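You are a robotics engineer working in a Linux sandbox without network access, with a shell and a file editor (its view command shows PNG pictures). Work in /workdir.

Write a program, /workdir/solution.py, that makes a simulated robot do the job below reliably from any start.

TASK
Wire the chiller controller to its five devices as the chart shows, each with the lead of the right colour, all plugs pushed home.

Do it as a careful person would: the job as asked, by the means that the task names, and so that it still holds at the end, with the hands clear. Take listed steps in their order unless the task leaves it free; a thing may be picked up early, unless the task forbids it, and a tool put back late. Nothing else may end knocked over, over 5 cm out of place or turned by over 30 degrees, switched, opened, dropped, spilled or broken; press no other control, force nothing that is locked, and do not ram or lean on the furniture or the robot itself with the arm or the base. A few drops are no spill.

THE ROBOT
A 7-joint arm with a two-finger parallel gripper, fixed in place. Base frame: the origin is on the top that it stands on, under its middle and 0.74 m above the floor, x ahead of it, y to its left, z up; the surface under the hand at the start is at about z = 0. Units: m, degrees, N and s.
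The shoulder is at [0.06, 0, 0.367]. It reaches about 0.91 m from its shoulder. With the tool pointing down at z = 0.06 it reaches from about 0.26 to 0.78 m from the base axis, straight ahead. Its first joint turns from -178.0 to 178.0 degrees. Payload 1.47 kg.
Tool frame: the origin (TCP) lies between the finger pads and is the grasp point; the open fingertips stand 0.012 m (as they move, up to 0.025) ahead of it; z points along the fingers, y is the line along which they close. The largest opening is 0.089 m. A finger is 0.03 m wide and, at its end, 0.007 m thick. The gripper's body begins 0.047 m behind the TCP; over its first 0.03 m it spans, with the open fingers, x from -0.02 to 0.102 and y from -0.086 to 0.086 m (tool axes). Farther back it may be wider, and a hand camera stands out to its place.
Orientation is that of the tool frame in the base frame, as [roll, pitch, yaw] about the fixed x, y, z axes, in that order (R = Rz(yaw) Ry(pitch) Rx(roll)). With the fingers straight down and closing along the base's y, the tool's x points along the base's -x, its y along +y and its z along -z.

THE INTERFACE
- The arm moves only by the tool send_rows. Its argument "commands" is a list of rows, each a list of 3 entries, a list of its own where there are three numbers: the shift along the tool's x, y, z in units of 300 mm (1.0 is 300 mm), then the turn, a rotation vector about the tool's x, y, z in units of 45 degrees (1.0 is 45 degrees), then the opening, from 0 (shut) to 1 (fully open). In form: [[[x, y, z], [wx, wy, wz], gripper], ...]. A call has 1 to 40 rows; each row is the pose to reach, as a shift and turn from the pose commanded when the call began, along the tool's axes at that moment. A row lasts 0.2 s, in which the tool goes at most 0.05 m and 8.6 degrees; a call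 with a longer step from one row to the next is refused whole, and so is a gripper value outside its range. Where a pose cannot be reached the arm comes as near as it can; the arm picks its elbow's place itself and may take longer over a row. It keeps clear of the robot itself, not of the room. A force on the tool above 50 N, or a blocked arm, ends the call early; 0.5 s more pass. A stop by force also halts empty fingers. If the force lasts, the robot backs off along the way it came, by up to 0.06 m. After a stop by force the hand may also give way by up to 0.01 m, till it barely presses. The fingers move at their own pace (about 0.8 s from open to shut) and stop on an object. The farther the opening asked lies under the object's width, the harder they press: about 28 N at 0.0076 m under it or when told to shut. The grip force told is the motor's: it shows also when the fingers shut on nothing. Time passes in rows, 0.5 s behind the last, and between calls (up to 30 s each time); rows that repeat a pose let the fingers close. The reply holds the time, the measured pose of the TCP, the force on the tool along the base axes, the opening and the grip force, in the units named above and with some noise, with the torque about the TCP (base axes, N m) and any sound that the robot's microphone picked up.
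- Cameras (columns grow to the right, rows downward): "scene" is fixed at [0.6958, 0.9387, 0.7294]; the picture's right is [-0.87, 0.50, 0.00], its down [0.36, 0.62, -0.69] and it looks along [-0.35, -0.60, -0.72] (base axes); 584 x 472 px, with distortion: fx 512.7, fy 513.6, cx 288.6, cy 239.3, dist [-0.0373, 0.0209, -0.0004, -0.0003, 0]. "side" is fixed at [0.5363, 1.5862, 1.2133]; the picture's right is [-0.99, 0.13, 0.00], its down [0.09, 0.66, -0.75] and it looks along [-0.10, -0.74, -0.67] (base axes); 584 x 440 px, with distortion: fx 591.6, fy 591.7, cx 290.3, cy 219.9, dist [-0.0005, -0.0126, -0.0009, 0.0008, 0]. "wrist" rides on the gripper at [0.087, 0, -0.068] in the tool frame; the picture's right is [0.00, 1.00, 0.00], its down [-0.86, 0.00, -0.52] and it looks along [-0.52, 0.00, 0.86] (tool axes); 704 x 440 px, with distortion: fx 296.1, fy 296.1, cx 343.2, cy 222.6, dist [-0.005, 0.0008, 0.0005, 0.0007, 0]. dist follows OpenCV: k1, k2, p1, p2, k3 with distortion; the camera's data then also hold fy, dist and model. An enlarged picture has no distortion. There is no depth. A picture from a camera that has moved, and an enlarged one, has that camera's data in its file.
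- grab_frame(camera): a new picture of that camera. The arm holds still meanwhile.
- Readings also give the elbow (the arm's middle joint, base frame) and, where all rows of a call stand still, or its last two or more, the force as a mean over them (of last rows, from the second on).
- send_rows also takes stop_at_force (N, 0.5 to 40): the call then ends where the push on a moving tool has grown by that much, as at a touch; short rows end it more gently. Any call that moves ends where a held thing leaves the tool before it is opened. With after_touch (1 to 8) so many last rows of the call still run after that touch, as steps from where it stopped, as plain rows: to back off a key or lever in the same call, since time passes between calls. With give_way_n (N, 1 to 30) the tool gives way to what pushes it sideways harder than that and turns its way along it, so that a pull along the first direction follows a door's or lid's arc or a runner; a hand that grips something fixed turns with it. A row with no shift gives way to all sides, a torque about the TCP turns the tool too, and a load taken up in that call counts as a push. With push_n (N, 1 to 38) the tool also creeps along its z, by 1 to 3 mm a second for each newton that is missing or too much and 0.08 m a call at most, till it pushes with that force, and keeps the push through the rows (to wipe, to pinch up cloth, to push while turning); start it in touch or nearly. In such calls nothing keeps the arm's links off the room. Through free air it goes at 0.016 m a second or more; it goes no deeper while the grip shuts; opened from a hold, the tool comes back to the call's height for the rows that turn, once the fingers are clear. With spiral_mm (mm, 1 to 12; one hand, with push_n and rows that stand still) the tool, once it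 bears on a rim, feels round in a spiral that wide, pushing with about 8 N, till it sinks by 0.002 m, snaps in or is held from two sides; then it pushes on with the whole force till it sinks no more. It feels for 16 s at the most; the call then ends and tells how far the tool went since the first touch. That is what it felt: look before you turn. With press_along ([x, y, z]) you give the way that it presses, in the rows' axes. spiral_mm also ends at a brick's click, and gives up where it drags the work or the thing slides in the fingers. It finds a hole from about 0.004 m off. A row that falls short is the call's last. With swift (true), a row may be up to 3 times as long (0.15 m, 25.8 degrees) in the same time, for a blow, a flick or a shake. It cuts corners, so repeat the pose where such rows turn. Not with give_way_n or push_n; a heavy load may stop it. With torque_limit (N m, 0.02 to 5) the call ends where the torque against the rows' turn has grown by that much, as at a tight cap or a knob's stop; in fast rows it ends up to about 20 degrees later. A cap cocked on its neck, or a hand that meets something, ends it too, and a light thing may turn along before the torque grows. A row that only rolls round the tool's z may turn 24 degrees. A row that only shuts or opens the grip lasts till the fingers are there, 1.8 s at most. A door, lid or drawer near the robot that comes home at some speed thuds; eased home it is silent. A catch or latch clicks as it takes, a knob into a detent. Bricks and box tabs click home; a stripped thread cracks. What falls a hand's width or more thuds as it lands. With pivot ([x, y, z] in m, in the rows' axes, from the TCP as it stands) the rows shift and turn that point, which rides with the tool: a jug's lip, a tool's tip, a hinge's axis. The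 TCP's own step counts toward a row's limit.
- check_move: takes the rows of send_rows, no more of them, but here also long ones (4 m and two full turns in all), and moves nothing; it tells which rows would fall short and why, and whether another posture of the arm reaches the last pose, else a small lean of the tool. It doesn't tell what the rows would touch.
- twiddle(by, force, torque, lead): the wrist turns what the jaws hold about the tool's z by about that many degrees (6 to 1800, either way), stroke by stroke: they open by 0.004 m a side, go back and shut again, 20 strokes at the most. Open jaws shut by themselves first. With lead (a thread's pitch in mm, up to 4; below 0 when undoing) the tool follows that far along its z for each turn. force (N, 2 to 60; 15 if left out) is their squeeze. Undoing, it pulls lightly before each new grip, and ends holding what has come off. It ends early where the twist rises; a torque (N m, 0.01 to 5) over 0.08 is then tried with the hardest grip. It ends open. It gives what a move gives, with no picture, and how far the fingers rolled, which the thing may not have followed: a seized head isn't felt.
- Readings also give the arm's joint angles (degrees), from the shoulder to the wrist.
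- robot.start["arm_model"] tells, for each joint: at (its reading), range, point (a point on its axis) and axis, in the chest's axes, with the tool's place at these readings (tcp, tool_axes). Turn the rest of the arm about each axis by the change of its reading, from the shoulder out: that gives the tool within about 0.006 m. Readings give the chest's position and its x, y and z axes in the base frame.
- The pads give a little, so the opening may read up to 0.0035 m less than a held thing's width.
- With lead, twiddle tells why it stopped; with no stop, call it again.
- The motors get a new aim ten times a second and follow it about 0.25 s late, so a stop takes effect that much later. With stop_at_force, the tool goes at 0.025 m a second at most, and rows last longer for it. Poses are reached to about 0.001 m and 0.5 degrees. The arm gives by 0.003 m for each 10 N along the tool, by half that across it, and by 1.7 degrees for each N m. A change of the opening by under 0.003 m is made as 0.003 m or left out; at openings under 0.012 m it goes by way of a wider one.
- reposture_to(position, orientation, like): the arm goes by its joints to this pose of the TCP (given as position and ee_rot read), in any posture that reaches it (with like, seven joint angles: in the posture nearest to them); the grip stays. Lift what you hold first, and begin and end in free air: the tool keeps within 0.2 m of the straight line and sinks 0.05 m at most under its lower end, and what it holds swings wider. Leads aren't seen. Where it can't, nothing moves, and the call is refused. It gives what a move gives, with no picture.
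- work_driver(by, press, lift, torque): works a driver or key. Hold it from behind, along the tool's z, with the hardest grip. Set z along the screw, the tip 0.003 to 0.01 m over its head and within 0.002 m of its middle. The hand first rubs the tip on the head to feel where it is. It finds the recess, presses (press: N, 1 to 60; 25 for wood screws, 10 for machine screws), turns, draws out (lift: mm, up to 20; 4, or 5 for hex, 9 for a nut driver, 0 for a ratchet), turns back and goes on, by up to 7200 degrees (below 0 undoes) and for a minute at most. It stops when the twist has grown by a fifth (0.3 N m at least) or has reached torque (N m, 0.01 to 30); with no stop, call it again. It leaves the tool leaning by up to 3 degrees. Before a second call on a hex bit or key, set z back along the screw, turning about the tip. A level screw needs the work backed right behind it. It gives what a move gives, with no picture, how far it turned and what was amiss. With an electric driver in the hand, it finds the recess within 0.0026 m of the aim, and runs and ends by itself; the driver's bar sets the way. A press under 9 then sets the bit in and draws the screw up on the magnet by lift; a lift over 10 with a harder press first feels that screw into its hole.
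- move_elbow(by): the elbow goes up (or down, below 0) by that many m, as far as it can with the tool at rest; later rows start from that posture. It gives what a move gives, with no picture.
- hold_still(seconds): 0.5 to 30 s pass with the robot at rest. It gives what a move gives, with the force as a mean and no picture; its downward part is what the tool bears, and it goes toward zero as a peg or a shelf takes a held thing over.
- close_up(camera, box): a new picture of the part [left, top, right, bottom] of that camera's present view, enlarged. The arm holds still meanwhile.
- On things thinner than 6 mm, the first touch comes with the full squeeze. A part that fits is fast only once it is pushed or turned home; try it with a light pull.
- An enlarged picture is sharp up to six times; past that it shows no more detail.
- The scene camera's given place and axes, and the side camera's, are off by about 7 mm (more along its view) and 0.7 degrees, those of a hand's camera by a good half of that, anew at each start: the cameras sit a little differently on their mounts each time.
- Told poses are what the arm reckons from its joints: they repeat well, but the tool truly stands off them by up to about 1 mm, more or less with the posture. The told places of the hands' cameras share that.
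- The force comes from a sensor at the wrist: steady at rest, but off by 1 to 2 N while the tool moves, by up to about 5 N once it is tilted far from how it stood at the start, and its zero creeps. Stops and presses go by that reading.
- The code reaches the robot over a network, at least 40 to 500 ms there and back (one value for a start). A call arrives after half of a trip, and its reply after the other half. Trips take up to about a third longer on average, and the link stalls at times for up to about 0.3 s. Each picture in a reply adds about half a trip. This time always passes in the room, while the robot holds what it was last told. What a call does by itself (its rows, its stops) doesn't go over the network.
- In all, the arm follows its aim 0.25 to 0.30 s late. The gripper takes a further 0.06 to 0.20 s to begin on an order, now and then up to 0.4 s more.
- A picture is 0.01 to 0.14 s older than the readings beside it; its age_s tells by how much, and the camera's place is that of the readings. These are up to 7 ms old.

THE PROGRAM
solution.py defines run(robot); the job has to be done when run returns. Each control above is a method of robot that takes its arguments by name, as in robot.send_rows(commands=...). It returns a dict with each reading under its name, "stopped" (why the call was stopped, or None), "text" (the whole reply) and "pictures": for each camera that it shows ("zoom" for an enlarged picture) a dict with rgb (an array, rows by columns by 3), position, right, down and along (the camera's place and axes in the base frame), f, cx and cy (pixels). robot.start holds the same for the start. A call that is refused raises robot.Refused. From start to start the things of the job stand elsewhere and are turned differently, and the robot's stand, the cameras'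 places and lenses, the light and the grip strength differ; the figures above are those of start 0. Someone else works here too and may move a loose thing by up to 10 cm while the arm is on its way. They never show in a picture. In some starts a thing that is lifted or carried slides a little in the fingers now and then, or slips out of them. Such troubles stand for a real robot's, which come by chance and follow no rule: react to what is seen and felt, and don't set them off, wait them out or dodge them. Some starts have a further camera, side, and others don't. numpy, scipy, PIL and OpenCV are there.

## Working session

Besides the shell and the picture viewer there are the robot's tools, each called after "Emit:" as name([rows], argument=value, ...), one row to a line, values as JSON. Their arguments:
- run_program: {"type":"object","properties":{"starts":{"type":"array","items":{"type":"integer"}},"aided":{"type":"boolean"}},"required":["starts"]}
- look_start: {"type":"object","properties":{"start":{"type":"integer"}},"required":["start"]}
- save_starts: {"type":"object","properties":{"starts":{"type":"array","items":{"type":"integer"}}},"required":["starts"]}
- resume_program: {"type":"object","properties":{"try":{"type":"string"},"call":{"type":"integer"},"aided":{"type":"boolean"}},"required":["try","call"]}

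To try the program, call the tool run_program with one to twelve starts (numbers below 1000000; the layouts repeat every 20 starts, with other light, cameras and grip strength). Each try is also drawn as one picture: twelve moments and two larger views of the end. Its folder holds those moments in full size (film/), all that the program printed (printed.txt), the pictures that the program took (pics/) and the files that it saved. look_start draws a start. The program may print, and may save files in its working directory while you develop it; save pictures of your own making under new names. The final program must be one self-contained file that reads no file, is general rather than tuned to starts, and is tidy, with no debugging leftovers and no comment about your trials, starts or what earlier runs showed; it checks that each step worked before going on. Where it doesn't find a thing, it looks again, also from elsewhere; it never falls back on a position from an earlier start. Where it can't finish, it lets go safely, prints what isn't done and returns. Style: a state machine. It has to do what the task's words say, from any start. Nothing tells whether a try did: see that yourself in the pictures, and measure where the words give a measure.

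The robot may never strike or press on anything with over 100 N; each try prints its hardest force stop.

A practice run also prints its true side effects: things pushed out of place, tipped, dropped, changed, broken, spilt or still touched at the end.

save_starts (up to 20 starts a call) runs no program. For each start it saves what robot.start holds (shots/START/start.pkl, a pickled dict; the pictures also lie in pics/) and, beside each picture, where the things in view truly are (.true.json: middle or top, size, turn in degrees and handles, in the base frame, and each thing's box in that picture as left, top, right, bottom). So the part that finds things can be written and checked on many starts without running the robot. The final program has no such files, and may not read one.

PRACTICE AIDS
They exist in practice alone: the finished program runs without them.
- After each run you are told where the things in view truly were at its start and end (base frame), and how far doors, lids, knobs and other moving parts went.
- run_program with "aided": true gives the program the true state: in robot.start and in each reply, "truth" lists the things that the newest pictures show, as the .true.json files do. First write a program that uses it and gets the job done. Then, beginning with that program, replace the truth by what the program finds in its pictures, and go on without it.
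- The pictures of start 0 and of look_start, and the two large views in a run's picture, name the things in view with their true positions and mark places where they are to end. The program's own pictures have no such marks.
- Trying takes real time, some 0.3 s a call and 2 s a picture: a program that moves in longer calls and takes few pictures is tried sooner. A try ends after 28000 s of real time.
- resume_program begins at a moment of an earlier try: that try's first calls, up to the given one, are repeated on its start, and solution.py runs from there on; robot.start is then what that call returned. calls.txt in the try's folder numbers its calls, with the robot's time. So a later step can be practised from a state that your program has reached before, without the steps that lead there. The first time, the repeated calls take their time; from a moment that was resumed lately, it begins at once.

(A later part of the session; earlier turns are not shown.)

```bash
cd /workdir; cat dev/p5_job.py | head -520
```

```text
# ---------------------------------------------------------------------------------------------- the job

# Poses to look from: x, y, z, and the hand's heading, lean and roll.
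UNIT_VIEW = (0.0, -0.13, 0.33, 90, -18, 0)
SOCKET_VIEWS = ((0.0, -0.06, 0.13, 90, 10, 0), (0.0, -0.055, 0.11, 120, 10, 0), (0.0, -0.055, 0.11, 60, 10, 0),
                (0.0, -0.045, 0.11, 90, 0, 22), (0.0, -0.045, 0.11, 90, 0, -22), (0.0, -0.05, 0.08, 90, 0, 0))
LABEL_VIEW = (0.0, -0.1, 0.32, 90, 40, 0)
CHART_VIEWS = ((0.0, -0.05, 0.36, 90, 32, 0), (0.05, -0.02, 0.39, 90, 27, 0), (-0.05, -0.12, 0.38, 90, 38, 0))
BENCH_VIEWS = ((0.0, -0.1, 0.36, 90, -18, 0), (-0.12, -0.1, 0.36, 90, -18, 0), (0.12, -0.1, 0.36, 90, -18, 0))
BENCH_BOX = (-0.46, -0.37, 0.46, -0.012)

HANG_HEIGHT, HANG_BEHIND = 0.47, 0.08
PLUG_WIDTHS, CORD_WIDTHS = (0.011, 0.0165), (0.0015, 0.0105)
BOOT_HOLD = Hold(-BODY_HALF - FINGER_HALF - 0.002, 0.019, 0.0)
SEARCH = ((0, 0, 0.0006), (0, 0, 0.0025), (0, 0, -0.002), (0.002, 0, 0.0006), (-0.002, 0, 0.0006))
PUSHES = (17, 22, 27, 32, 37)
MOST_TAKES, MOST_PUSHES, MOST_SETBACKS = 20, 6, 30


def pose(view):
    return np.array(view[:3]), tool_axes(*view[3:])


class Job:
    """The state machine. Each state is a method that returns the next one, or raises Trouble."""

    def __init__(self, robot):
        self.hand = Hand(robot)
        self.wiring = {}  # colour: (port, device)
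        self.filled = {}  # socket: colour
        self.loose, self.inspected = set(), set()
        self.planner = Planner(self.hand, self.filled)
        self.takes, self.tugs = dict.fromkeys(COLOURS, 0), dict.fromkeys(COLOURS, 0)
        self.tilts = {colour: [0.0, 0.0] for colour in COLOURS}
        self.failures, self.setbacks, self.failed_state = [], 0, None
        self.bench = self.edge = None

        # The work in hand.
        self.colour = self.grasp = self.hold = self.socket = self.other_end = None
        self.offset, self.line, self.bias, self.eased = np.zeros((4, 3))
        self.depth, self.misses, self.pushes = 0.0, 0, 0

    def run(self):
        state = self.locate_unit
        while state:
            log('STATE', state.__name__)
            try:
                state = state()
            except Trouble as trouble:
                log('TROUBLE', trouble)
                print(f"{state.__name__}: {trouble}")
                self.setbacks += 1
                self.failed_state, state = state, self.recover if self.setbacks < MOST_SETBACKS + 3 else self.report

    # Moves and checks that the states share.

    def has_between_fingers(self, widths):
        return widths[0] < self.hand.width < widths[1]

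    def open_sockets(self, colour):
        return [name for name in self.wiring[colour] if name not in self.filled]

    def anchor(self):
        """The place on the bench under the socket that the lead in hand is in already, or None."""
        return next((socket_place(name) * (1, 1, 0) for name in self.wiring[self.colour] if name in self.filled), None)

    def expect_held(self):
        if self.hold and not self.has_between_fingers(PLUG_WIDTHS):
            raise Trouble("the plug has left the fingers")

    def expect_free(self, stopped):
        self.expect_held()
        if stopped:
            raise Trouble(f"a move was stopped: {stopped}")

    def move(self, place, axes=None, within=0.006, **options):
        self.expect_free(self.hand.move(place, axes, **options))
        if np.linalg.norm(self.hand.place - place) > within:
            raise Trouble("a move fell short")

    def travel(self, place, axes, side=None):
        """Swings to a pose, by way of one above the bench where the direct way is not clear or is refused."""
        hand, side = self.hand, side or self.planner.side
        joints = hand.joints_for(place, axes, side)
        if joints is None or self.planner.clear_path(joints):
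            with suppress(Refusal):
                self.expect_free(hand.swing(place, axes, side))
                return
        log('detour')
        between = np.r_[np.clip((place + hand.place)[0] / 2, -0.15, 0.15), -0.13, 0.2]
        self.expect_free(hand.swing(between, self.planner.facing_panel(between), self.planner.side))
        self.expect_free(hand.swing(place, axes, side))

    def carry(self, x, y, z, **options):
        """A slow move through the air, facing the panel."""
        place = np.array([x, y, z])
        self.move(place, self.planner.facing_panel(place), within=0.1, step=0.018, **options)

    def withdraw(self, distance=HOVER):
        self.move(self.hand.place - distance * self.hand.axes[:, 2], within=0.04, step=0.02)

    def let_go(self):
        self.hold = None
        self.hand.grip(GRIP_OPENING)

    def slacken(self):
        """Follows the pull of a cord that is taut round the empty fingers, so that it drops off them."""
        hand = self.hand
        for _ in range(3):
            pull = hand.force * (1, 1, 0)
            if np.linalg.norm(pull) < 4.0:
                return
            log('slacken', pull)
            place = hand.place + 0.035 * unit(pull)
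            if self.planner.room(place, hand.axes) < 0.003:
                return
            hand.move(place, step=0.005, rest=4)

    def close_on(self, grasp):
        """Comes down from the hover until the fingertips touch, and shuts. Returns how far above the bench."""
        hand, along = self.hand, grasp.axes[:, 2]
        self.move(grasp.place - 0.04 * along, grasp.axes, step=0.02)
        hand.move(grasp.place + 0.005 * along, step=0.004, stop_at_force=3)
        gap = (grasp.place - hand.place) @ along
        if gap > 0.011:
            raise Trouble("the fingers came down on something")
        hand.grip(0.0)
        log(f'gap {gap * 1000:.1f} w {hand.width * 1000:.1f}')
        return gap

    def socket_pose(self, shift, hold=None):
        """The tool's pose that has a held plug in line with the socket, its middle `shift` from there."""
        hold = hold or self.hold
        axes = self.planner.socket_axes(self.socket, hold)
        if axes is None:
            raise Trouble(f"socket {self.socket} is out of reach")
        return socket_place(self.socket) + self.offset + shift - axes @ hold.place, axes

    def free_room(self):
        """A map of how far it is from each place on the bench to anything but the lead in hand."""
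        bench = self.bench
        own = cv2.dilate((bench.maps[self.colour] > 0.3).astype(np.uint8), np.ones((3, 3), np.uint8))
        free = ~(bench.taken & (own == 0)) & bench.known
        room = cv2.distanceTransform(free.astype(np.uint8), cv2.DIST_L2, 3) * bench.STEP
        return cv2.GaussianBlur(np.minimum(room, 0.04), (0, 0), 10)

    def landing(self, start, angles, penalty):
        """The best place for a lead's free plug when its other one is in the socket above `start`."""
        room = self.free_room()
        places = [start + reach * direction(-90 + angle) for reach in np.arange(0.25, 0.335, 0.01) for angle in angles]
        return max(places, key=lambda p: (self.edge + 0.095 < p[1] < -0.12, self.bench.at(room, p) + 0.03 * p[1]
                                          - 0.25 * self.planner.discomfort(p) - penalty(p)))

    def failed_at(self, plug):
        return sum(p.colour == plug.colour and np.linalg.norm(p.place - plug.place) < 0.015 for p in self.failures)

    def grasp_of(self, plug):
        """A way to take a plug, allowing for a tilt in the fingers that spoilt both of its lead's last holds."""
        return self.planner.grasp(plug, np.median([0.0, *self.tilts[plug.colour][-2:]]))

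    # Getting to know the unit.

    def overviews(self):
        """Pictures that may show the unit: those of the fixed cameras, then the hand's as it looks round."""
        hand = self.hand
        for camera in sorted(set(hand.robot.start["pictures"]) - {"wrist"}):
            yield View(hand.robot.grab_frame(camera=camera)["pictures"][camera], Frame())
        for azimuth in (0, 40, -40, 80, -80):
            hand.frame = Frame()
            self.expect_free(hand.swing(0.45 * direction(azimuth) + 0.5 * UP, tool_axes(azimuth + 180, -30)))
            yield hand.look()

    def locate_unit(self):
        """Finds the unit roughly, and then from straight above."""
        hand = self.hand
        hand.grip(FULL_OPENING)
        self.move(np.r_[hand.place[:2], 0.38], within=0.05)
        for view in self.overviews():
            hand.frame, match = find_unit(view)
            log('match', match)
            if match > 0.6 and hand.joints_for(*pose(UNIT_VIEW)) is not None:
                self.expect_free(hand.swing(*pose(UNIT_VIEW)))
                hand.frame, match = find_unit(View(hand.look().picture, Frame()))
                log('match', match)
                if match > 0.6:
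                    return self.calibrate
        raise Trouble("the controller is not in sight")

    def calibrate(self):
        """Looks at the sockets from several sides, to learn where they and the hand camera truly are."""
        hand, sightings, miss = self.hand, [], np.inf
        looks = [(*pose(view), PORTS) for view in SOCKET_VIEWS]
        for x in (-0.2, 0.2):
            place = np.array([x, -0.06, 0.115])
            looks.append((place, self.planner.facing_panel(place), [n for n in DEVICES if abs(DEVICES[n] - x) < 0.05]))
        for place, axes, names in looks:
            self.travel(place, axes)
            view = hand.zoom((345, 241), 141)
            for name in names:
                found = find_socket(view, name, 0.016 if len(sightings) < 10 else 0.008)
                if found is not None:
                    sightings.append((view.picture, name, view.project(found)))
            if not sightings:
                raise Trouble("the ports are not where the controller seemed to be")
            hand.frame, hand.mount, miss = fit_mount(sightings, hand.frame, hand.mount)
        log('fit', hand.frame.origin, hand.frame.yaw, hand.mount * 1000, miss, len(sightings), 'shoulder', hand.shoulder)
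        if len(sightings) < 12 or miss > 0.0006:
            hand.mount = np.zeros(6)
            raise Trouble("the sightings of the sockets do not agree")
        return self.read_wiring

    def read_wiring(self):
        hand = self.hand
        self.travel(*pose(LABEL_VIEW))
        panels = [hand.look_at(np.array([x, 0.017, DEVICE_TOP]), 0.075) for x in (-0.23, 0.0, 0.24)]
        for view in CHART_VIEWS:
            self.travel(*pose(view))
            ends = np.reshape(list(chart_bars(hand.look()).values()), (-1, 2))
            if len(ends):
                chart = hand.zoom((ends.min(0) + ends.max(0)) / 2, 0.8 * np.ptp(ends, axis=0).max())
                self.wiring = read_chart(chart, panels)
            if self.wiring:
                log('wiring', self.wiring)
                self.let_go()
                return self.survey
        raise Trouble("the chart cannot be read")

    # Taking a lead.

    def choices(self, bench, colour):
        """The ways to go on with a lead, as (cost, state, grasp). A begun one is first, then those near the panel."""
        plugs = [plug for plug in bench.plugs(colour) if plug.place[1] > self.edge + 0.005][:4]
        begun = len(self.open_sockets(colour)) == 1
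        order = -8.0 if begun else -20 * np.median([plug.place[1] for plug in plugs] or [-0.2])
        looped = bench.looped(set() if begun else set(self.filled.values()))
        yield order + 5.0 + 3.0 * self.tugs[colour], self.tug, None
        for plug in plugs:
            grasp = self.grasp_of(plug)
            SEEN.append(plug)
            if grasp:
                doubt = (clutter(bench, plug) + 5.5 * pinned(bench, plug, looped) + 3 * (1 - plug.score)
                         + 2.5 * self.failed_at(plug))
                log(f'   {colour} {plug.place[:2]} h{plug.heading:.0f} s{plug.score:.2f} lean {grasp.lean} roll {grasp.roll} clutter {clutter(bench, plug):.2f} pinned {pinned(bench, plug, looped):.2f} cost {order + grasp.cost + doubt:.2f}')
                yield order + grasp.cost + doubt, self.pick, grasp
            else: log(f'   {colour} {plug.place[:2]} h{plug.heading:.0f} s{plug.score:.2f} no grasp')

    def survey(self):
        """Maps the bench, from further places if that shows no plug to take, and chooses what to do next."""
        hand, options = self.hand, []
        self.slacken()
        colours = [colour for colour in self.wiring if self.open_sockets(colour) and self.takes[colour] < MOST_TAKES]
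        if not colours:
            return self.inspect
        for view in BENCH_VIEWS:
            self.travel(*pose(view))
            bench = Bench([hand.zoom((x, 128), 128) for x in (225, 479)], BENCH_BOX)
            self.edge = self.edge or bench.front_edge()
            options += [(*choice, colour, bench) for colour in colours for choice in self.choices(bench, colour)]
            _, state, self.grasp, self.colour, self.bench = min(options, key=lambda option: option[0])
            if self.grasp:
                break
        show_bench(self)
        self.takes[self.colour] += 1
        return state

    def look_closely(self, plug):
        """The pose of a plug on the bench as the hand sees it from its hover."""
        view = self.hand.look_at(plug.place, 0.05)
        keep('pick', view, plug)
        near = Bench([view], np.r_[plug.place[:2] - 0.06, plug.place[:2] + 0.06])
        guesses = [other for other in near.plugs(plug.colour) if np.linalg.norm(other.place - plug.place) < 0.025][:1]
        fits = [fit_lying(view, guess) for guess in guesses + [plug, plug.reversed()]]
        best = max(fits, key=lambda fit: fit.score)
        log(f'pick {plug.colour} at {(best.place[:2] * 1000).round()} h{best.heading:.0f} moved {((best.place - plug.place)[:2] * 1000).round()} s', *[f'{f.score:.2f}' for f in fits])
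        if best.score < 0.3:
            raise Trouble("the plug is not where it was")
        return best

    def pick(self):
        grasp = self.grasp
        self.failures.append(grasp.plug)
        for _ in range(3):
            self.travel(grasp.hover, grasp.axes, grasp.side)
            rough, grasp = grasp, self.grasp_of(self.look_closely(grasp.plug))
            if grasp is None:
                raise Trouble("the plug cannot be taken")
            if grasp.side == rough.side and np.linalg.norm(grasp.axes - rough.axes) < 0.45:
                break
        else:
            raise Trouble("the pictures of the plug do not agree")
        log('lean', grasp.lean, grasp.roll, grasp.side * self.planner.side)
        gap = self.close_on(grasp)
        if not self.has_between_fingers(PLUG_WIDTHS):
            raise Trouble("the fingers did not close on the plug alone")
        self.failures.pop()
        self.grasp, self.misses, self.other_end = grasp, 0, None
        self.hold = Hold(grasp.hold.x, grasp.hold.z + (0.5 * gap if gap > 0.0025 else 0.0), grasp.lean)
        self.withdraw(0.012)
        if self.hand.move(grasp.hover, step=0.005, stop_at_force=4):
            return self.put_back
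        self.expect_held()
        sockets = self.open_sockets(self.colour)
        self.socket = min(sockets, key=lambda name: self.planner.towards * SOCKETS[name])
        return self.lay_out if len(sockets) == 2 else self.line_up

    def lay_out(self):
        """Lifts the lead out from among the others, and lays its other plug down on a free place."""
        plug, towards = self.grasp.plug, self.planner.towards
        before = self.planner.line_up(self.socket)[0] * (1, 1, 0)
        self.other_end = self.landing(socket_place(self.socket) * (1, 1, 0), towards * np.arange(16, 72, 2),
                                      lambda p: 0.4 * max(0.0, 0.23 - np.linalg.norm(p - before)))
        log('landing', (self.other_end[:2] * 1000).round())
        x = towards * np.clip(towards * plug.place[0], -0.2, 0.22)
        place = np.array([x, np.clip(plug.place[1], -0.2, -0.1), 0.27])
        if self.hand.move(place, step=0.01, stop_at_force=4):
            return self.put_back
        self.travel(place, self.planner.facing_panel(place))
        place = np.array([x, -0.14, HANG_HEIGHT])
        if self.hand.move(place, self.planner.facing_panel(place), step=0.018, stop_at_force=5):
            return self.put_back
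        x, y = self.other_end[0] + 0.025 * towards, self.other_end[1] + HANG_BEHIND
        self.carry(x, y, HANG_HEIGHT, rest=4)
        self.hand.call("hold_still", self.hand.commanded(), seconds=2.5)
        self.carry(x - 0.1 * towards, y, HANG_HEIGHT - 0.1)
        self.carry(before[0], before[1], 0.14)
        return self.line_up

    def put_back(self):
        """Returns a plug whose cord is caught to where it lay, and counts that against taking it again."""
        grasp = self.grasp
        self.expect_held()
        self.failures.append(grasp.plug)
        if self.hand.place[2] > grasp.hover[2] + 0.01:
            self.travel(grasp.hover, grasp.axes, grasp.side)
        self.hand.move(grasp.place, step=0.005, stop_at_force=5)
        self.let_go()
        raise Trouble(f"the {self.colour} lead is caught")

    def cord_grasp(self):
        """A grasp of the cord as near to its free end as may be, the cord's heading there, and its way so far."""
        bench, anchor = self.bench, self.anchor()
        points, ways = bench.cord(self.colour, np.array([self.planner.towards, 0, 0]) if anchor is None else anchor)
        spots, looped = [], bench.looped(set(self.filled.values()) - {self.colour})
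        for index in np.flatnonzero((ways > 0.12) & (points[:, 1] > self.edge + 0.02))[::3]:
            near = points[np.abs(ways - ways[index]) < 0.02]
            spot = Plug(self.colour, points[index] * (1, 1, 0) + CORD_RADIUS * UP, bearing(near[-1] - near[0]))
            if not bench.at(bench.thick, near).any():
                cost = (2 * clutter(bench, spot) + 4 * bench.at(looped, near).mean() + self.failed_at(spot)
                        + 10 * self.planner.discomfort(spot.place))
                spots.append((cost + 3 * abs(ways[index] - 0.33), ways[index], spot))
        for _, way, spot in sorted(spots, key=lambda entry: entry[0]):
            grasps = [self.planner.grasp(either, rolls=(0, 6, -6)) for either in (spot, spot.reversed())]
            if any(grasps):
                return min(filter(None, grasps), key=lambda grasp: grasp.cost), spot.heading, way
        raise Trouble(f"the {self.colour} cord is not within reach")

    def tug(self):
        """Takes a lead by its cord and draws a plug that cannot be taken, or is not in sight, onto the open bench."""
        hand, anchor = self.hand, self.anchor()
        self.tugs[self.colour] += 1
        grasp, heading, way = self.cord_grasp()
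        self.failures.append(grasp.plug)
        if anchor is None:
            target, swing = np.array([-0.13 * np.sign(grasp.place[0]), self.edge + 0.11, 0.0]), 0.0
        else:
            reach = self.landing(anchor, np.r_[-70:-39:2, 40:71:2],
                                 lambda p: 0.0002 * abs(wrap(bearing(p - anchor) - heading))) - anchor
            target = anchor + unit(reach) * max(0.75 * way, np.linalg.norm(reach) + way - LEAD_LENGTH)
            swing = np.clip(wrap(bearing(reach) - heading), -90, 90)
        log(f'tug {self.colour} at {(grasp.plug.place[:2] * 1000).round()} to {(target[:2] * 1000).round()} h{heading:.0f} swing {swing:.0f} way {way:.2f} lean {grasp.lean} {grasp.roll}')
        self.travel(grasp.hover, grasp.axes, grasp.side)
        self.close_on(grasp)
        if not self.has_between_fingers(CORD_WIDTHS):
            raise Trouble("the cord is not between the fingers")
        hand.move(0.85 * grasp.place + 0.15 * target + 0.07 * UP, step=0.005, stop_at_force=6)
        if hand.move(target + 0.1 * UP, tool_axes(grasp.plug.heading + swing), step=0.005, stop_at_force=6):
            back = (grasp.place - hand.place) * (1, 1, 0)
            hand.move(hand.place + back * 0.04 / max(0.04, np.linalg.norm(back)), step=0.005)
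        hand.move(np.r_[hand.place[:2], FINGER_TIP + 0.004], step=0.005, stop_at_force=4)
        self.let_go()
        self.withdraw()
        return self.survey

    def put_down(self):
        """Lays the held plug on a free part of the bench, so that it can be taken afresh."""
        hand, room, anchor = self.hand, self.free_room(), self.anchor()
        other = next(p for p in (anchor, self.other_end, hand.place * (1, 1, 0)) if p is not None)

        def merit(place):
            apart = np.linalg.norm(place - other)
            return (self.bench.at(room, place + np.outer((-0.03, 0, 0.02), INWARD)).min() + 0.03 * place[1]
                    - 0.5 * self.planner.discomfort(place) - 0.5 * max(0.0, 0.2 - apart, apart - 0.29))

        place = max(lattice(np.arange(-0.3, 0.3, 0.01), np.arange(-0.2, -0.075, 0.01), (BODY_RADIUS,)), key=merit)
        log('put down', (place[:2] * 1000).round())
        axes = tool_axes(90, float(np.clip(self.hold.lean, -15.0, 20.0)))
        place = place - axes @ self.hold.place
        if hand.place[2] < 0.1:
            self.withdraw(0.04)
        self.travel(place + 0.08 * UP, axes)
        self.move(place + 0.02 * UP, step=0.015)
        hand.move(place - 0.004 * UP, step=0.004, stop_at_force=3)
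        self.let_go()
        self.withdraw()
        return self.survey

    # Plugging in.

    def begin_push(self):
        """Notes the line to push along, and what the force sensor reads with no load."""
        hand = self.hand
        self.line, self.bias, self.eased, hand.snapped = hand.place, hand.force, np.zeros(3), False

    def push(self, force):
        """Pushes the plug in, and makes up for the arm's bending, which would cock it in its socket."""
        hand = self.hand
        strain = hand.axes @ (GIVE * (hand.axes.T @ ((hand.force - self.bias) * ACROSS)))
        shift = np.clip(self.line - hand.place + strain, -0.002, 0.002) * ACROSS
        self.eased = self.eased + shift
        log('ease', (shift * 1000).round(1))
        hand.press(force - self.bias[1], shift)

    def line_up(self):
        """Brings the plug near its socket and looks at how it sits in the fingers."""
        hand = self.hand
        place, axes = self.planner.line_up(self.socket)
        if self.misses == 0:
            self.travel(place - 0.05 * axes[:, 2], axes)
        self.move(place, axes, step=0.015, rest=2)
        view = hand.look_at(hand.place + hand.axes @ self.hold.place, 0.026)
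        keep_hand('before', self, view)
        was = self.hold
        self.hold = fit_held(view, hand, self.colour, self.hold)
        log(f'hold {was.x * 1000:.1f} {was.z * 1000:.1f} {was.lean:.0f} -> {self.hold.x * 1000:.1f} {self.hold.z * 1000:.1f} {self.hold.lean:.1f} s{self.hold.score:.2f}')
        self.tilts[self.colour].append(0.0 if self.hold.firm else self.hold.lean - self.grasp.lean)
        usable = self.hold.firm and self.planner.socket_axes(self.socket, self.hold) is not None
        return self.insert if usable and self.misses < len(SEARCH) else self.put_down

    def insert(self):
        """Aims at the socket that the camera shows between the fingers, and feels whether the pin goes in."""
        hand, socket = self.hand, socket_place(self.socket)
        self.offset = np.zeros(3)
        self.move(*self.socket_pose(GATE), step=0.02, rest=0)
        self.move(*self.socket_pose(STAND_OFF), step=0.012, rest=2)
        view = hand.look_at(socket, 0.02)
        found = find_socket(view, self.socket, 0.005)
        keep('socket', view, None)
        if found is not None:
            self.offset = found - socket
        log('socket', self.socket, None if found is None else (self.offset[[0, 2]] * 1000).round(1))
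        self.move(*self.socket_pose(SEARCH[self.misses] - (PIN_TIP + 0.004) * INWARD), step=0.008, rest=3)
        self.begin_push()
        self.push(4)
        touch, self.line = hand.place[1], hand.place
        if not hand.snapped:
            hand.press(12 - self.bias[1])
        depth = (hand.place + hand.axes @ self.hold.place)[1]
        log(f'touch {(depth - hand.place[1] + touch) * 1000:.1f} {depth * 1000:.1f} bias {self.bias}', 'SNAP' * hand.snapped)
        if hand.snapped or hand.place[1] - touch > 0.001 and depth > -0.0235:
            self.pushes = 0
            return self.push_home
        self.misses += 1
        self.move(hand.place - 0.02 * INWARD, step=0.008)
        self.move(*self.socket_pose(GATE), step=0.015)
        return self.line_up

    def push_home(self):
        """Pushes harder and harder until the plug snaps in, then lets go."""
        hand = self.hand
        for force in PUSHES[:None if self.pushes else -1]:
            if hand.snapped or hand.place[1] > -FINGER_HALF - 0.0015:
                break
            self.push(force)
            log(f'push {force} {hand.place[1] * 1000:.1f}', 'SNAP' * hand.snapped)
            if FORCE_REPUSH and not self.pushes: break
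        if self.pushes >= 2 and not hand.snapped:
            hand.move(hand.place + 0.0012 * INWARD, rest=10)
        self.pushes += 1
        hand.press(1 - self.bias[1], -self.eased, rows=6)
        self.let_go()
        self.filled[self.socket] = self.colour
        self.withdraw(0.06)
        return self.check_socket

    def check_socket(self):
        """Looks at how deep the plug sits."""
        hand, socket = self.hand, socket_place(self.socket) + self.offset
        view = hand.look_at(socket - 0.025 * INWARD, 0.028)
        depth, score = fit_seated(view, self.colour, socket)
        keep('seated', view, None)
        log(f'seated {self.socket} {depth * 1000:.1f} s{score:.2f}')
        seen = score > 0.25
        self.depth = depth if seen else HOME[1] - 0.004
        home = depth > HOME[1] - 0.002 if seen else hand.snapped
        if not seen and find_socket(view, self.socket, 0.003) is not None:
            return self.start_over
        sure = hand.snapped and (depth > HOME[1] - 0.001 or not seen)
        (self.loose.discard if home else self.loose.add)(self.socket)
        if not sure and self.pushes < (2 if home else MOST_PUSHES):
            return self.push_again
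        self.withdraw(0.03)
        return self.survey

    def push_again(self):
        """Takes the plug by its boot, so that the fingers bear on the back of its body."""
        hand = self.hand
        place, axes = self.socket_pose(self.depth * INWARD, BOOT_HOLD)
        self.move(place - 0.05 * axes[:, 2], axes, step=0.015)
        hand.move(place, axes, step=0.004, rest=2, stop_at_force=4)
        self.begin_push()
        hand.grip(0.0)
        log(f'again w {hand.width * 1000:.1f}')
        return self.push_home if hand.width > CORD_WIDTHS[0] else self.start_over

    def start_over(self):
        """Notes that the socket is empty after all."""
        del self.filled[self.socket]
        self.loose.discard(self.socket)
```

```bash
cd /workdir; sed -n 520,570p dev/p5_job.py; cat dev/p1_base.py; cat dev/p4_plan.py
```

```text
        self.loose.discard(self.socket)
        self.inspected.clear()
        raise Trouble(f"the plug has come out of socket {self.socket}")

    # The end.

    def inspect(self):
        """Looks once more at each plug, now that no lead is moved any more."""
        names = sorted(set(self.filled) - self.inspected, key=SOCKETS.get)
        if not names:
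            return self.report
        self.socket, self.colour = names[0], self.filled[names[0]]
        self.inspected.add(self.socket)
        self.offset, self.pushes, self.hand.snapped = np.zeros(3), 1, self.socket not in self.loose
        place, axes = self.socket_pose(HOME, PLAIN_HOLD)
        self.travel(place - HOVER * axes[:, 2], axes)
        self.move(place - 0.06 * axes[:, 2])
        return self.check_socket

    def recover(self):
        """Frees the hand without dropping anything, and goes back to looking."""
        hand = self.hand
        if self.hold and self.has_between_fingers(PLUG_WIDTHS):
            if self.failed_state not in (self.put_down, self.recover):
                return self.put_down
            hand.move(np.r_[hand.place[:2], FINGER_TIP], step=0.012, stop_at_force=3)
        self.let_go()
        if hand.place[2] < 0.13:
            hand.move(hand.place - HOVER * hand.axes[:, 2], step=0.02)
        if self.setbacks >= MOST_SETBACKS:
            return self.report
        return self.survey if self.wiring else self.locate_unit

    def report(self):
        """Lifts the hand clear and tells what is not done."""
        if self.wiring and self.setbacks < MOST_SETBACKS:
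            self.travel(*pose(BENCH_VIEWS[0]))
            self.grasp = None; self.bench = Bench([self.hand.zoom((x, 128), 128) for x in (225, 479)], BENCH_BOX); show_bench(self)
        faults = [f"the {colour} lead is not {'pushed home' if name in self.filled else 'plugged in'} at {name}"
                  for colour, names in self.wiring.items() for name in names
                  if name not in self.filled or name in self.loose]
        if not self.wiring:
            faults = ["nothing is wired, as the unit or its chart was not made out"]
        print("Not done: " + "; ".join(faults) if faults else "All five leads are wired and pushed home.")


def run(robot):
    Job(robot).run()
"""Wire the chiller controller to its five devices as the chart shows."""
import re
from contextlib import suppress

import cv2
import numpy as np
from scipy.optimize import least_squares, linear_sum_assignment, minimize
from scipy.sparse.csgraph import dijkstra
from scipy.spatial.distance import cdist
from scipy.spatial.transform import Rotation

UP, INWARD, ACROSS = np.array([(0.0, 0.0, 1.0), (0.0, 1.0, 0.0), (1.0, 0.0, 1.0)])

# The unit, in its own frame: origin on the bench under port 3, x towards port 5, y into the panel, z up.
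PORTS = {"1": -0.08, "2": -0.04, "3": 0.0, "4": 0.04, "5": 0.08}
DEVICES = {"PUMP": -0.295, "FLOW": -0.172, "TEMP": 0.158, "VALVE": 0.233, "FAN": 0.318}
SOCKETS = {**PORTS, **DEVICES}
SOCKET_Z, CONTROLLER_TOP, DEVICE_TOP = 0.04, 0.074, 0.065
HOLE_RADIUS, RING_RADIUS = 0.0033, 0.00365

# The leads. Places on a plug are measured along it from the middle of its body, towards the pin.
COLOURS = ("red", "black", "blue", "yellow", "green")
BODY_HALF, BODY_RADIUS, PIN_TIP, CORD_RADIUS, LEAD_LENGTH = 0.015, 0.007, 0.025, 0.0025, 0.44

# The hand, how it gives under a load, and a box round the robot's stand in the base frame.
FULL_OPENING, FINGER_TIP, FINGER_HALF = 0.089, 0.025, 0.015
GIVE = np.array([0.00015, 0.00015, 0.0003])  # m for each N, along the tool's axes
STAND = np.array([(-0.16, -0.16, 0.0), (0.135, 0.21, 0.105)])


class Trouble(Exception):
    """A step did not work."""


class Refusal(Trouble):
    """The robot did not accept a call, and nothing moved."""


def unit(v):
    return np.asarray(v, float) / np.linalg.norm(v)


def direction(degrees):
    return np.array([np.cos(np.radians(degrees)), np.sin(np.radians(degrees)), 0.0])


def bearing(v):
    return np.degrees(np.arctan2(v[1], v[0]))


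def wrap(degrees):
    return (degrees + 180.0) % 360.0 - 180.0


def turn(axis, degrees):
    return Rotation.from_rotvec(np.asarray(axis) * np.radians(degrees)).as_matrix()


def tool_axes(heading, lean=0.0, roll=0.0):
    """Fingers down, with the camera behind them as seen along `heading`; they lean ahead and roll about it."""
    ahead = direction(heading)
    side = np.cross(UP, ahead)
    return turn(ahead, roll) @ turn(side, -lean) @ np.column_stack([-ahead, side, -UP])


class Frame:
    """A level frame, given by its origin and yaw in the base frame."""

    def __init__(self, origin=(0.0, 0.0, 0.0), yaw=0.0):
        self.origin, self.yaw = np.array(origin, float), float(yaw)
        self.axes = turn(UP, yaw)

    def to_base(self, points):
        return np.asarray(points) @ self.axes.T + self.origin

    def from_base(self, points):
        return (np.asarray(points) - self.origin) @ self.axes


# ---------------------------------------------------------------------------------------------- the arm

class Kinematics:
    """Forward and inverse kinematics from the arm model that the robot tells."""

    def __init__(self, start):
        model = start["arm_model"]
        chest, axes = np.array(start["chest position"]), np.array(start["chest axes"]).T
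        self.at, self.limits = np.array(model["at"]), np.array(model["range"])
        self.points = np.array(model["point"]) @ axes.T + chest
        self.axes = np.array([unit(a) for a in np.array(model["axis"]) @ axes.T])
        self.cross = [np.cross(np.eye(3), a) for a in self.axes]
        self.tcp, self.tool = axes @ model["tcp"] + chest, axes @ np.array(model["tool_axes"]).T
        self.shoulder = self.points[0]

    def forward(self, joints):
        """The tool's place and axes, and each joint's point and axis."""
        rot, shift, points, axes = np.eye(3), np.zeros(3), [], []
        for angle, point, axis, k in zip(np.radians(joints - self.at), self.points, self.axes, self.cross):
            points.append(rot @ point + shift)
            axes.append(rot @ axis)
            rot = rot @ (np.eye(3) + np.sin(angle) * k + (1 - np.cos(angle)) * k @ k)
            shift = points[-1] - rot @ point
        return rot @ self.tcp + shift, rot @ self.tool, np.array(points), np.array(axes)

    def solve(self, place, axes, side=None):
        """Joint angles for a pose, with the elbow high and room at the joints' ends; None if there are none.

        `side` (1 or -1) names the end of the last joint's range to use where the pose lies near both.
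        """
        azimuth = bearing(place - self.shoulder)
        roll = wrap(azimuth - bearing(-axes[:, 0]) - 180.0)
        if side and roll * side < -120.0:
            roll += 360.0 * side
        joints = np.array([azimuth, 20.0, 0.0, 120.0, 0.0, 45.0, np.clip(roll, -160.0, 160.0)])
        low, high = self.limits.T
        for step in range(70):
            tcp, tool, points, spins = self.forward(joints)
            error = np.r_[place - tcp, 0.3 * Rotation.from_matrix(axes @ tool.T).as_rotvec()]
            jacobian = np.vstack([np.cross(spins, tcp - points).T, 0.3 * spins.T])
            inverse = jacobian.T @ np.linalg.inv(jacobian @ jacobian.T + 1e-4 * np.eye(6))
            wish = np.maximum(low + 15 - joints, 0) - np.maximum(joints - high + 15, 0)
            wish[3], wish[2] = 0.0, wish[2] - 0.05 * joints[2]
            change = np.degrees(inverse @ error)
            if step < 60:
                change += (np.eye(7) - inverse @ jacobian) @ wish
            joints = np.clip(joints + change * min(1.0, 15.0 / (np.abs(change).max() + 1e-9)), low + 4, high - 4)
        return joints if np.linalg.norm(error) < 5e-4 else None


class Hand:
    """Moves the tool and takes pictures. All poses are in `frame`."""

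    def __init__(self, robot):
        self.robot, self.reply = robot, robot.start
        self.kinematics = Kinematics(robot.start)
        self.frame = Frame()
        self.mount = np.zeros(6)
        self.opening = robot.start["grip_width"]
        self.aim, self.snapped = None, False

    @property
    def place(self):
        return self.frame.from_base(self.reply["position"])

    @property
    def axes(self):
        return self.frame.axes.T @ Rotation.from_euler("xyz", self.reply["ee_rot"], degrees=True).as_matrix()

    @property
    def force(self):
        return self.frame.axes.T @ self.reply.get("mean force", self.reply["wrist_force"])

    @property
    def width(self):
        return self.reply["grip_width"]

    @property
    def joints(self):
        return np.array(self.reply["joint angles"])

    @property
    def shoulder(self):
        return self.frame.from_base(self.kinematics.shoulder)

    def joints_for(self, place, axes, side=None):
        return self.kinematics.solve(self.frame.to_base(place), self.frame.axes @ axes, side)

    def pose_at(self, joints):
        place, axes, _, _ = self.kinematics.forward(joints)
        return self.frame.from_base(place), self.frame.axes.T @ axes

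    def call(self, control, aim=None, **arguments):
        """Runs a control and notes the pose that it left commanded. Returns why it was stopped, or None."""
        try:
            self.reply = getattr(self.robot, control)(**arguments)
        except self.robot.Refused as refusal:
            raise Refusal(f"{control} was refused: {refusal}") from refusal
        self.snapped = self.snapped or bool(re.search("heard:.*snap", self.reply["text"]))
        arrived = aim is not None and not self.reply["stopped"] and np.linalg.norm(aim[0] - self.place) < 0.002
        self.aim = (self.frame.to_base(aim[0]), self.frame.axes @ aim[1]) if arrived else None
        return self.reply["stopped"]

    def commanded(self):
        if self.aim is None:
            return self.place, self.axes
        return self.frame.from_base(self.aim[0]), self.frame.axes.T @ self.aim[1]

    def row(self, shift=(0.0, 0.0, 0.0), spin=(0.0, 0.0, 0.0)):
        return [[float(v) / 0.3 for v in shift], [float(v) / 45.0 for v in spin],
                float(np.clip(self.opening / FULL_OPENING, 0.0, 1.0))]

    def move(self, place, axes=None, step=0.03, rest=1, **options):
        """A straight move. Returns why it was stopped, or None."""
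        start, start_axes = self.commanded()
        axes = start_axes if axes is None else axes
        shift = start_axes.T @ (place - start)
        spin = Rotation.from_matrix(start_axes.T @ axes).as_rotvec(degrees=True)
        count = int(min(36, max(1, np.ceil(np.linalg.norm(shift) / step), np.ceil(np.linalg.norm(spin) / 7.5))))
        rows = [self.row(shift * k / count, spin * k / count) for k in range(1, count + 1)]
        return self.call("send_rows", (np.asarray(place), axes), commands=rows + rows[-1:] * rest, **options)

    def swing(self, place, axes, side=None):
        """A move by the joints, into a posture with the elbow high. Returns why it was stopped, or None."""
        joints = self.joints_for(place, axes, side)
        if joints is None:
            raise Trouble("a pose is out of reach")
        angles = Rotation.from_matrix(self.frame.axes @ axes).as_euler("xyz", degrees=True)
        return self.call("reposture_to", (np.asarray(place), axes), position=self.frame.to_base(place).tolist(),
                         orientation=angles.tolist(), like=joints.tolist())

    def grip(self, opening):
        self.opening = opening
        self.call("send_rows", self.commanded(), commands=[self.row()] * 2)

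    def press(self, force, shift=(0.0, 0.0, 0.0), rows=10):
        """Creeps towards the panel until the tool pushes with `force`, and moves sideways by `shift` meanwhile."""
        self.call("send_rows", commands=[self.row(self.axes.T @ shift)] * rows,
                  push_n=float(np.clip(force, 1.0, 38.0)), press_along=(self.axes.T @ INWARD).tolist())

    def look(self):
        """A picture from the hand camera."""
        return View(self.robot.grab_frame(camera="wrist")["pictures"]["wrist"], self.frame, self.mount)

    def zoom(self, middle, half_height):
        """An enlarged picture from the hand camera, round a pixel."""
        size = np.array(self.robot.start["pictures"]["wrist"]["rgb"].shape[1::-1])
        half = np.minimum(size / size[1] * half_height, size / 2)
        middle = np.clip(middle, half, size - half)
        box = [int(round(v)) for v in np.r_[middle - half, middle + half]]
        return View(self.robot.close_up(camera="wrist", box=box)["pictures"]["zoom"], self.frame, self.mount)

    def look_at(self, point, radius):
        """An enlarged picture from the hand camera that shows all within `radius` of a point."""
        start = self.robot.start
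        was = Rotation.from_euler("xyz", start["ee_rot"], degrees=True).as_matrix()
        view = View(start["pictures"]["wrist"], Frame(), self.mount)
        point = was @ self.axes.T @ (point - self.place) + start["position"]
        return self.zoom(view.project(point), radius * view.focal[0] / ((point - view.place) @ view.axes[:, 2]))


# --------------------------------------------------------------------------------------------- planning

GRIP_OPENING, GRIP_BACK, HOVER = 0.024, 0.004, 0.085
PLAIN_HOLD = Hold(-GRIP_BACK, 0.018, 0.0)

# Where the middle of a plug is on its way into a socket, counted from the socket.
LINE_UP, GATE = np.array([0.0, -0.125, 0.025]), np.array([0.0, -0.065, 0.03])
STAND_OFF, HOME = -0.043 * INWARD, -0.015 * INWARD

# Boxes round the parts of the unit and the chart, which the hand keeps clear of.
UNIT_BOXES = np.array(
    [[(-0.108, 0, 0), (0.108, 0.106, CONTROLLER_TOP)], [(-0.37, -0.02, 0), (0.37, 0.12, 0.004)],
     [(-0.37, 0.036, 0), (0.0, 0.12, 0.085)], [(0.0, 0.036, 0), (0.38, 0.12, 0.105)],
     [(-0.45, 0.11, 0), (0.45, 0.45, 0.28)]]
    + [[(at - 0.027, 0, 0), (at + 0.027, 0.034, DEVICE_TOP)] for at in DEVICES.values()])


def hand_points():
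    """Points on the outside of the nearly shut gripper and its camera, in the tool frame."""
    heights = (-0.025, -0.018, 0.0185, 0.03, 0.039, 0.045, 0.065, 0.08, 0.2)
    halves = (0.019, 0.024, 0.03, 0.042, 0.06, 0.069, 0.069, 0.055, 0.05)
    points = [(x, y, z) for x in (0.05, 0.07, 0.087, 0.104) for y in (-0.018, 0.018) for z in (-0.056, -0.09)]
    for height in np.r_[np.arange(-0.025, 0.08, 0.003), np.arange(0.08, 0.2, 0.01)]:
        half, depth = np.interp(height, heights, halves), FINGER_HALF if height < 0.07 else 0.038
        points += [(x, y, -height) for x in (-depth, depth) for y in (-half, -0.012, 0.012, half)]
    return np.array(points)


HAND_POINTS = hand_points()
FINGERTIPS = np.array([(x, y, FINGER_TIP) for x in (-FINGER_HALF, FINGER_HALF) for y in (-0.019, 0.019)])


def box_distance(points, boxes):
    """The least distance of points from boxes; below 0 inside one."""
    beyond = np.maximum(boxes[None, :, 0] - points[:, None], points[:, None] - boxes[None, :, 1])
    return np.min(np.linalg.norm(np.maximum(beyond, 0), axis=2) + np.minimum(beyond.max(2), 0))


class Grasp:
    """A way to take a plug from the bench, with the fingertips down on it. It is expected to `tilt` when lifted."""

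    def __init__(self, plug, lean, roll, side, tilt):
        self.plug, self.lean, self.roll, self.side = plug, lean, roll, side
        self.axes = tool_axes(plug.heading, lean, roll)
        along, lowest = self.axes[:, 2], (FINGERTIPS @ self.axes[2]).min()
        point = plug.place - GRIP_BACK * direction(plug.heading)
        self.place = point - along * (point[2] + lowest) / along[2]
        self.hover = self.place - HOVER * along
        self.hold = Hold(*((plug.place - self.place) @ self.axes)[::2], lean + tilt)
        self.cost = 0.02 * abs(self.hold.lean) + 0.02 * abs(roll) + 1.5 * (not self.hold.firm)


class Planner:
    """Finds poses that the arm reaches without touching the unit, its plugs or the robot's stand."""

    def __init__(self, hand, filled):
        self.hand, self.filled = hand, filled

    @property
    def towards(self):
        """The side of the unit (1 or -1 along its x) on which the robot stands."""
        return np.sign(self.hand.shoulder[0])

    @property
    def side(self):
        """The sign of the last joint's angle when the hand faces the panel."""
        return 1 if wrap(bearing(-self.hand.shoulder) - 270.0) > 0 else -1

    def off_stand(self, place, axes):
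        return box_distance(self.hand.frame.to_base(place + HAND_POINTS @ axes.T), STAND[None])

    def room(self, place, axes, besides=None):
        """How far the hand at a pose is from all that it must not touch, `besides` the plug in one socket."""
        points = place + HAND_POINTS @ axes.T
        plugs = [[socket_place(name) - (0.007, 0.045, 0.007), socket_place(name) + (0.007, 0, 0.007)]
                 for name in self.filled if name != besides]
        boxes = np.concatenate([UNIT_BOXES, np.reshape(plugs, (-1, 2, 3))])
        above_bench = points[HAND_POINTS[:, 2] < -0.015, 2].min() - 0.012
        return min(box_distance(points, boxes), self.off_stand(place, axes), above_bench)

    def elbow(self, place, axes, side=None):
        """How far the elbow is bent at a pose; 0 where the arm does not get there."""
        joints = self.hand.joints_for(place, axes, side or self.side)
        return 0.0 if joints is None else joints[3]

    def reaches(self, place, axes, side=None, fold=172.0):
        """Whether the arm gets there with its elbow neither stretched nor folded by more than `fold`."""
        return 32.0 < self.elbow(place, axes, side) < fold

    def discomfort(self, place):
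        """How far a place on the bench lies outside the ring in which the fingers can point straight down."""
        distance = np.linalg.norm((place - self.hand.shoulder)[:2])
        return max(0.0, 0.3 - distance, distance - 0.68)

    def grasp(self, plug, tilt=0.0, rolls=(0, 6, -6, 12, -12, 18, -18)):
        """The most upright way to take a plug, or None."""
        outwards = abs(wrap(plug.heading - bearing(plug.place - self.hand.shoulder))) < 70
        grasps = [Grasp(plug, lean, roll, side, tilt) for lean in (0, 10, 20, -10, -20, 30, 40, -30)
                  for roll in rolls for side in ((1, -1) if outwards else (self.side,))]
        for grasp in sorted(grasps, key=lambda g: g.cost + 0.25 * (g.side != self.side)):
            if (min(self.room(place, grasp.axes) for place in np.linspace(grasp.place, grasp.hover, 5)) > 0.003
                    and self.reaches(grasp.place, grasp.axes, grasp.side, fold=162.0)
                    and self.reaches(grasp.hover, grasp.axes, grasp.side)):
                return grasp
        return None

    def socket_axes(self, name, hold):
        """The tool's axes that put a held plug into a socket, with little roll and reach left to push; or None."""
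        approach = (HOME - 0.008 * INWARD,) if name in self.filled else (GATE, STAND_OFF)
        best, least = None, np.inf
        for roll in sorted(range(-45, 46, 5), key=abs):
            if abs(roll) >= least:
                break
            axes = tool_axes(90, hold.lean, roll)
            origin = socket_place(name) - axes @ hold.place
            way = [origin + shift for shift in (HOME, HOME - HOVER * axes[:, 2], *approach)]
            if all(self.off_stand(p, axes) > 0.002 for p in way) and all(self.reaches(p, axes) for p in way):
                cost = (abs(roll) + 2 * max(0.0, 44.0 - self.elbow(way[0], axes))
                        + 4000 * max(0.0, 0.004 - self.room(way[0], axes, besides=name)))
                if cost < least:
                    best, least = axes, cost
        return best

    def line_up(self, name):
        """A pose over the open bench from which the way to a socket is clear, rather on the robot's far side."""
        axes = self.socket_axes(name, PLAIN_HOLD)
        for aside in (0.1, 0.05, 0.0, -0.05, -0.1, -0.15) if axes is not None else ():
            origin = socket_place(name) - axes @ PLAIN_HOLD.place
            place = origin + LINE_UP - (aside * self.towards, 0, 0)
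            if (all(self.off_stand(p, axes) > 0.003 for p in np.linspace(place, origin + GATE, 8))
                    and all(self.reaches(p, axes) for p in (place, place - 0.05 * axes[:, 2]))):
                return place, axes
        raise Trouble(f"socket {name} is out of reach")

    def facing_panel(self, place):
        """The most upright axes with which the hand faces the panel at a place in the air."""
        for roll in sorted(range(-70, 71, 10), key=abs):
            if self.reaches(place, tool_axes(90, 10, roll)):
                return tool_axes(90, 10, roll)
        raise Trouble("a place is out of reach")

    def clear_path(self, joints):
        """Whether a swing from the present posture to `joints` keeps the hand well clear."""
        poses = [self.hand.pose_at(q) for q in np.linspace(self.hand.joints, joints, 16)[1:-1]]
        return all(self.room(*pose) > 0.012 and pose[0][2] > 0.08 for pose in poses)


def clutter(bench, plug):
    """How much lies where the fingers come down beside a plug, or on top of it (0: nothing, 1: a cord)."""
    along, across = np.arange(-0.021, 0.0135, 0.001), np.arange(-0.024, 0.0245, 0.001)
    points = grid(plug.place, direction(plug.heading), along, direction(plug.heading + 90), across)
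    beside, on_top = (np.abs(across) > 0.0105)[:, None], (np.abs(across) < 0.006)[:, None]
    others = sum(layer for colour, layer in bench.maps.items() if colour not in (plug.colour, "black"))
    cords = np.sum(bench.at(bench.taken, points) * beside + 2 * bench.at(others, points) * on_top) / 150
    return float(cords + np.sum(bench.at(bench.thick, points) * beside) / 20)


def pinned(bench, plug, looped):
    """How close behind a plug its cord runs into the part of the bench that is `looped` (0: not near, 1: at once)."""
    ways = np.arange(0.0, 0.085, 0.005)
    within = bench.at(looped, plug.place - np.outer(ways, direction(plug.heading))) > 0.5
    return (1.0 - ways[within].min(initial=0.1) / 0.1) ** 2
```

```bash
cd /workdir; cat tmp/chk.py; ls runs | tail -20; cat dev/pl.sh; cat dev/build.sh; cat dev/wrap.py
```

```text
import numpy as np
# order: red pump, red port, blue flow, blue port, black temp, black port, green valve, green port, yellow fan, yellow port
X=np.array([-.295,-.08,-.172,0,.158,-.04,.233,.08,.318,.04])
D={
100:[(.678,.517),(.526,.365),(.591,.43),(.47,.308),(.358,.196),(.498,.336),(.305,.143),(.413,.252),(.245,.083),(.441,.28)],
101:[(.714,.41),(.562,.258),(.627,.324),(.505,.202),(.394,.09),(.534,.23),(.341,.037),(.449,.145),(.28,-.022),(.477,.173)],
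102:[(.643,.552),(.491,.4),(.556,.465),(.435,.343),(.323,.232),(.463,.372),(.27,.179),(.378,.287),(.21,.119),(.406,.315)],
103:[(.714,.481),(.562,.329),(.627,.394),(.505,.273),(.393,.161),(.533,.301),(.34,.108),(.449,.216),(.281,.048),(.477,.244)],
104:[(.678,.446),(.526,.294),(.591,.359),(.47,.237),(.358,.126),(.498,.266),(.305,.073),(.413,.181),(.245,.013),(.442,.209)],
105:[(.714,.481),(.562,.329),(.627,.395),(.505,.273),(.393,.161),(.533,.301),(.34,.108),(.449,.216),(.281,.048),(.477,.244)],
106:[(.155,-.205),(.307,-.357),(.242,-.292),(.364,-.414),(.475,-.526),(.335,-.386),(.528,-.579),(.42,-.471),(.588,-.639),(.392,-.442)],
107:[(.643,.481),(.491,.329),(.556,.394),(.435,.273),(.323,.161),(.463,.301),(.269,.108),(.378,.216),(.21,.048),(.406,.244)],
108:[(.643,.481),(.491,.329),(.556,.394),(.435,.273),(.323,.161),(.463,.301),(.27,.108),(.378,.216),(.21,.048),(.406,.244)],
109:[(.749,.446),(.597,.294),(.662,.359),(.541,.237),(.429,.126),(.568,.266),(.376,.073),(.484,.181),(.316,.013),(.512,.209)]}
for s,P in D.items():
    P=np.array(P); A=np.c_[np.ones(10),X]; c=np.linalg.lstsq(A,P,rcond=None)[0]; u=c[1]/np.linalg.norm(c[1]); n=np.array([-u[1],u[0]])
    r=P-A@c
    print(s,'scale %.3f'%np.linalg.norm(c[1]),'along max %.1f mm'%(abs(r@u).max()*1e3),'depth',np.round(r@n*1e3,1))
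025_start110
025_start111
025_start112
025_start113
025_start114
025_start115
025_start116
025_start117
025_start118
025_start119
026_start117
027_start117
029_start117
030_start117
031_start117
032_start117
033_start113
033_start29
033_start46
033_start66
grep -v "^saved\|close_up\|^push " $1/log.txt | sed -E "s/'press_along': \[[^]]*\]//; s/J\[[^]]*\]//; s/([0-9]\.[0-9])[0-9]{5,}/\1/" | cut -c1-150
#!/bin/bash
# build.sh [final]
cd /workdir/dev
cat p1_base.py p2_see.py p3_leads.py p3b_chart.py p4_plan.py p5_job.py wrap.py > ../solution.py
python -m py_compile ../solution.py && python -m pyflakes ../solution.py 2>/dev/null | head


# ======== development wrapper (not part of the final program)
import pickle, time, traceback, builtins
def log(*a):
    with open('log.txt', 'a') as f: builtins.print(*a, file=f)
np.set_printoptions(precision=4, suppress=True, linewidth=200)
class Spy:
    def __init__(s, r): s._r = r; s.start = r.start; s.Refused = r.Refused; s.n = 0
    def __getattr__(s, name):
        f = getattr(s._r, name)
        def call(**k):
            s.n += 1
            try: r = f(**k)
            except s.Refused as e:
                log(f'#{s.n} {name} REFUSED {e}'); s.n -= 1; raise
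            LAST[0] = r
            o = {a: b for a, b in k.items() if a not in ('commands', 'position', 'orientation', 'like')}
            if 'position' in r and 'joint angles' in r:
                fr = HAND[0].frame if HAND else Frame()
                extra = [l[:110] for l in r['text'].split('\n') if ':' not in l[:45] or l.startswith('heard') or l.startswith('stopped') or l.startswith('spiral')]
                log(f"  #{s.n} {name[:4]} {len(k.get('commands', []))} {o or ''} t{r['time_s']} p{(fr.from_base(r['position'])*1000).round(1)} F{(fr.axes.T@r['wrist_force']).round(1)} w{r['grip_width']*1000:.1f}/{r['grip_force']} J{np.round(r['joint angles']).astype(int)} {extra or ''}")
            else: log(f'  #{s.n} {name} {o}', r['text'][:200] if name == 'check_move' else '')
            return r
        return call
HAND = []; LAST = [None]
_hand_init = Hand.__init__
def _hi(self, robot): _hand_init(self, robot); HAND[:] = [self]
Hand.__init__ = _hi
def dump(name, obj): pickle.dump(obj, open(name + '.pkl', 'wb'))
_run = run
def run(robot):
    try: _run(Spy(robot))
    except Exception: print(traceback.format_exc()); log(traceback.format_exc())
COUNT = [0]
def _name(tag): COUNT[0] += 1; return f'k{COUNT[0]:03d}_{tag}'
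SEEN = []; FORCE_REPUSH = False
def show_bench(job):
    b = job.bench; plugs = SEEN[:]; SEEN.clear()
    im = np.clip(b.image[::-1, :, ::-1] * 190, 0, 255).astype(np.uint8).copy()
    px = lambda p: (int((p[0] - b.corner[0]) / b.STEP), len(im) - 1 - int((p[1] - b.corner[1]) / b.STEP))
    for p in plugs:
        cv2.arrowedLine(im, px(p.place + 0.02 * direction(p.heading)), px(p.place + 0.04 * direction(p.heading)), (255, 0, 255), 1, tipLength=0.3)
        if job.grasp is not None and job.grasp.plug is p: cv2.circle(im, px(p.place), 30, (255, 0, 255), 1)
    n = _name('bench'); cv2.imwrite(n + '.png', im); log('saved', n)
def keep(tag, view, plug):
    n = _name(tag); log('saved', n)
    cv2.imwrite(n + '.jpg', view.rgb[..., ::-1])
    if plug is not None: dump(n, dict(picture=view.picture, frame=(HAND[0].frame.origin, HAND[0].frame.yaw), mount=HAND[0].mount, plug=(plug.colour, plug.place, plug.heading)))
def keep_hand(tag, job, view):
    h = job.hand; n = _name(tag); log('saved', n)
    cv2.imwrite(n + '.jpg', view.rgb[..., ::-1])
    dump(n, dict(picture=view.picture, frame=(h.frame.origin, h.frame.yaw), mount=h.mount, place=h.place, axes=h.axes, held=(job.hold.x, job.hold.z, job.hold.lean), colour=job.colour, truth=truth_plugs(LAST[0]), socket=job.socket))
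def truth_plugs(reply):
    t = reply.get('truth') or []
    if isinstance(t, dict): t = t.get('things', [])
    return [(x['name'].split()[0], HAND[0].frame.from_base(x['centre'])) for x in t if 'plug' in x['name']]
def truth_log(job):
    log('truth', LAST[0].get('time_s'), *[((p - job.hand.place * (1, 1, 0)) * 1000).round().astype(int) for c, p in truth_plugs(LAST[0]) if c == job.grasp.plug.colour and p[2] < 0.25])
```

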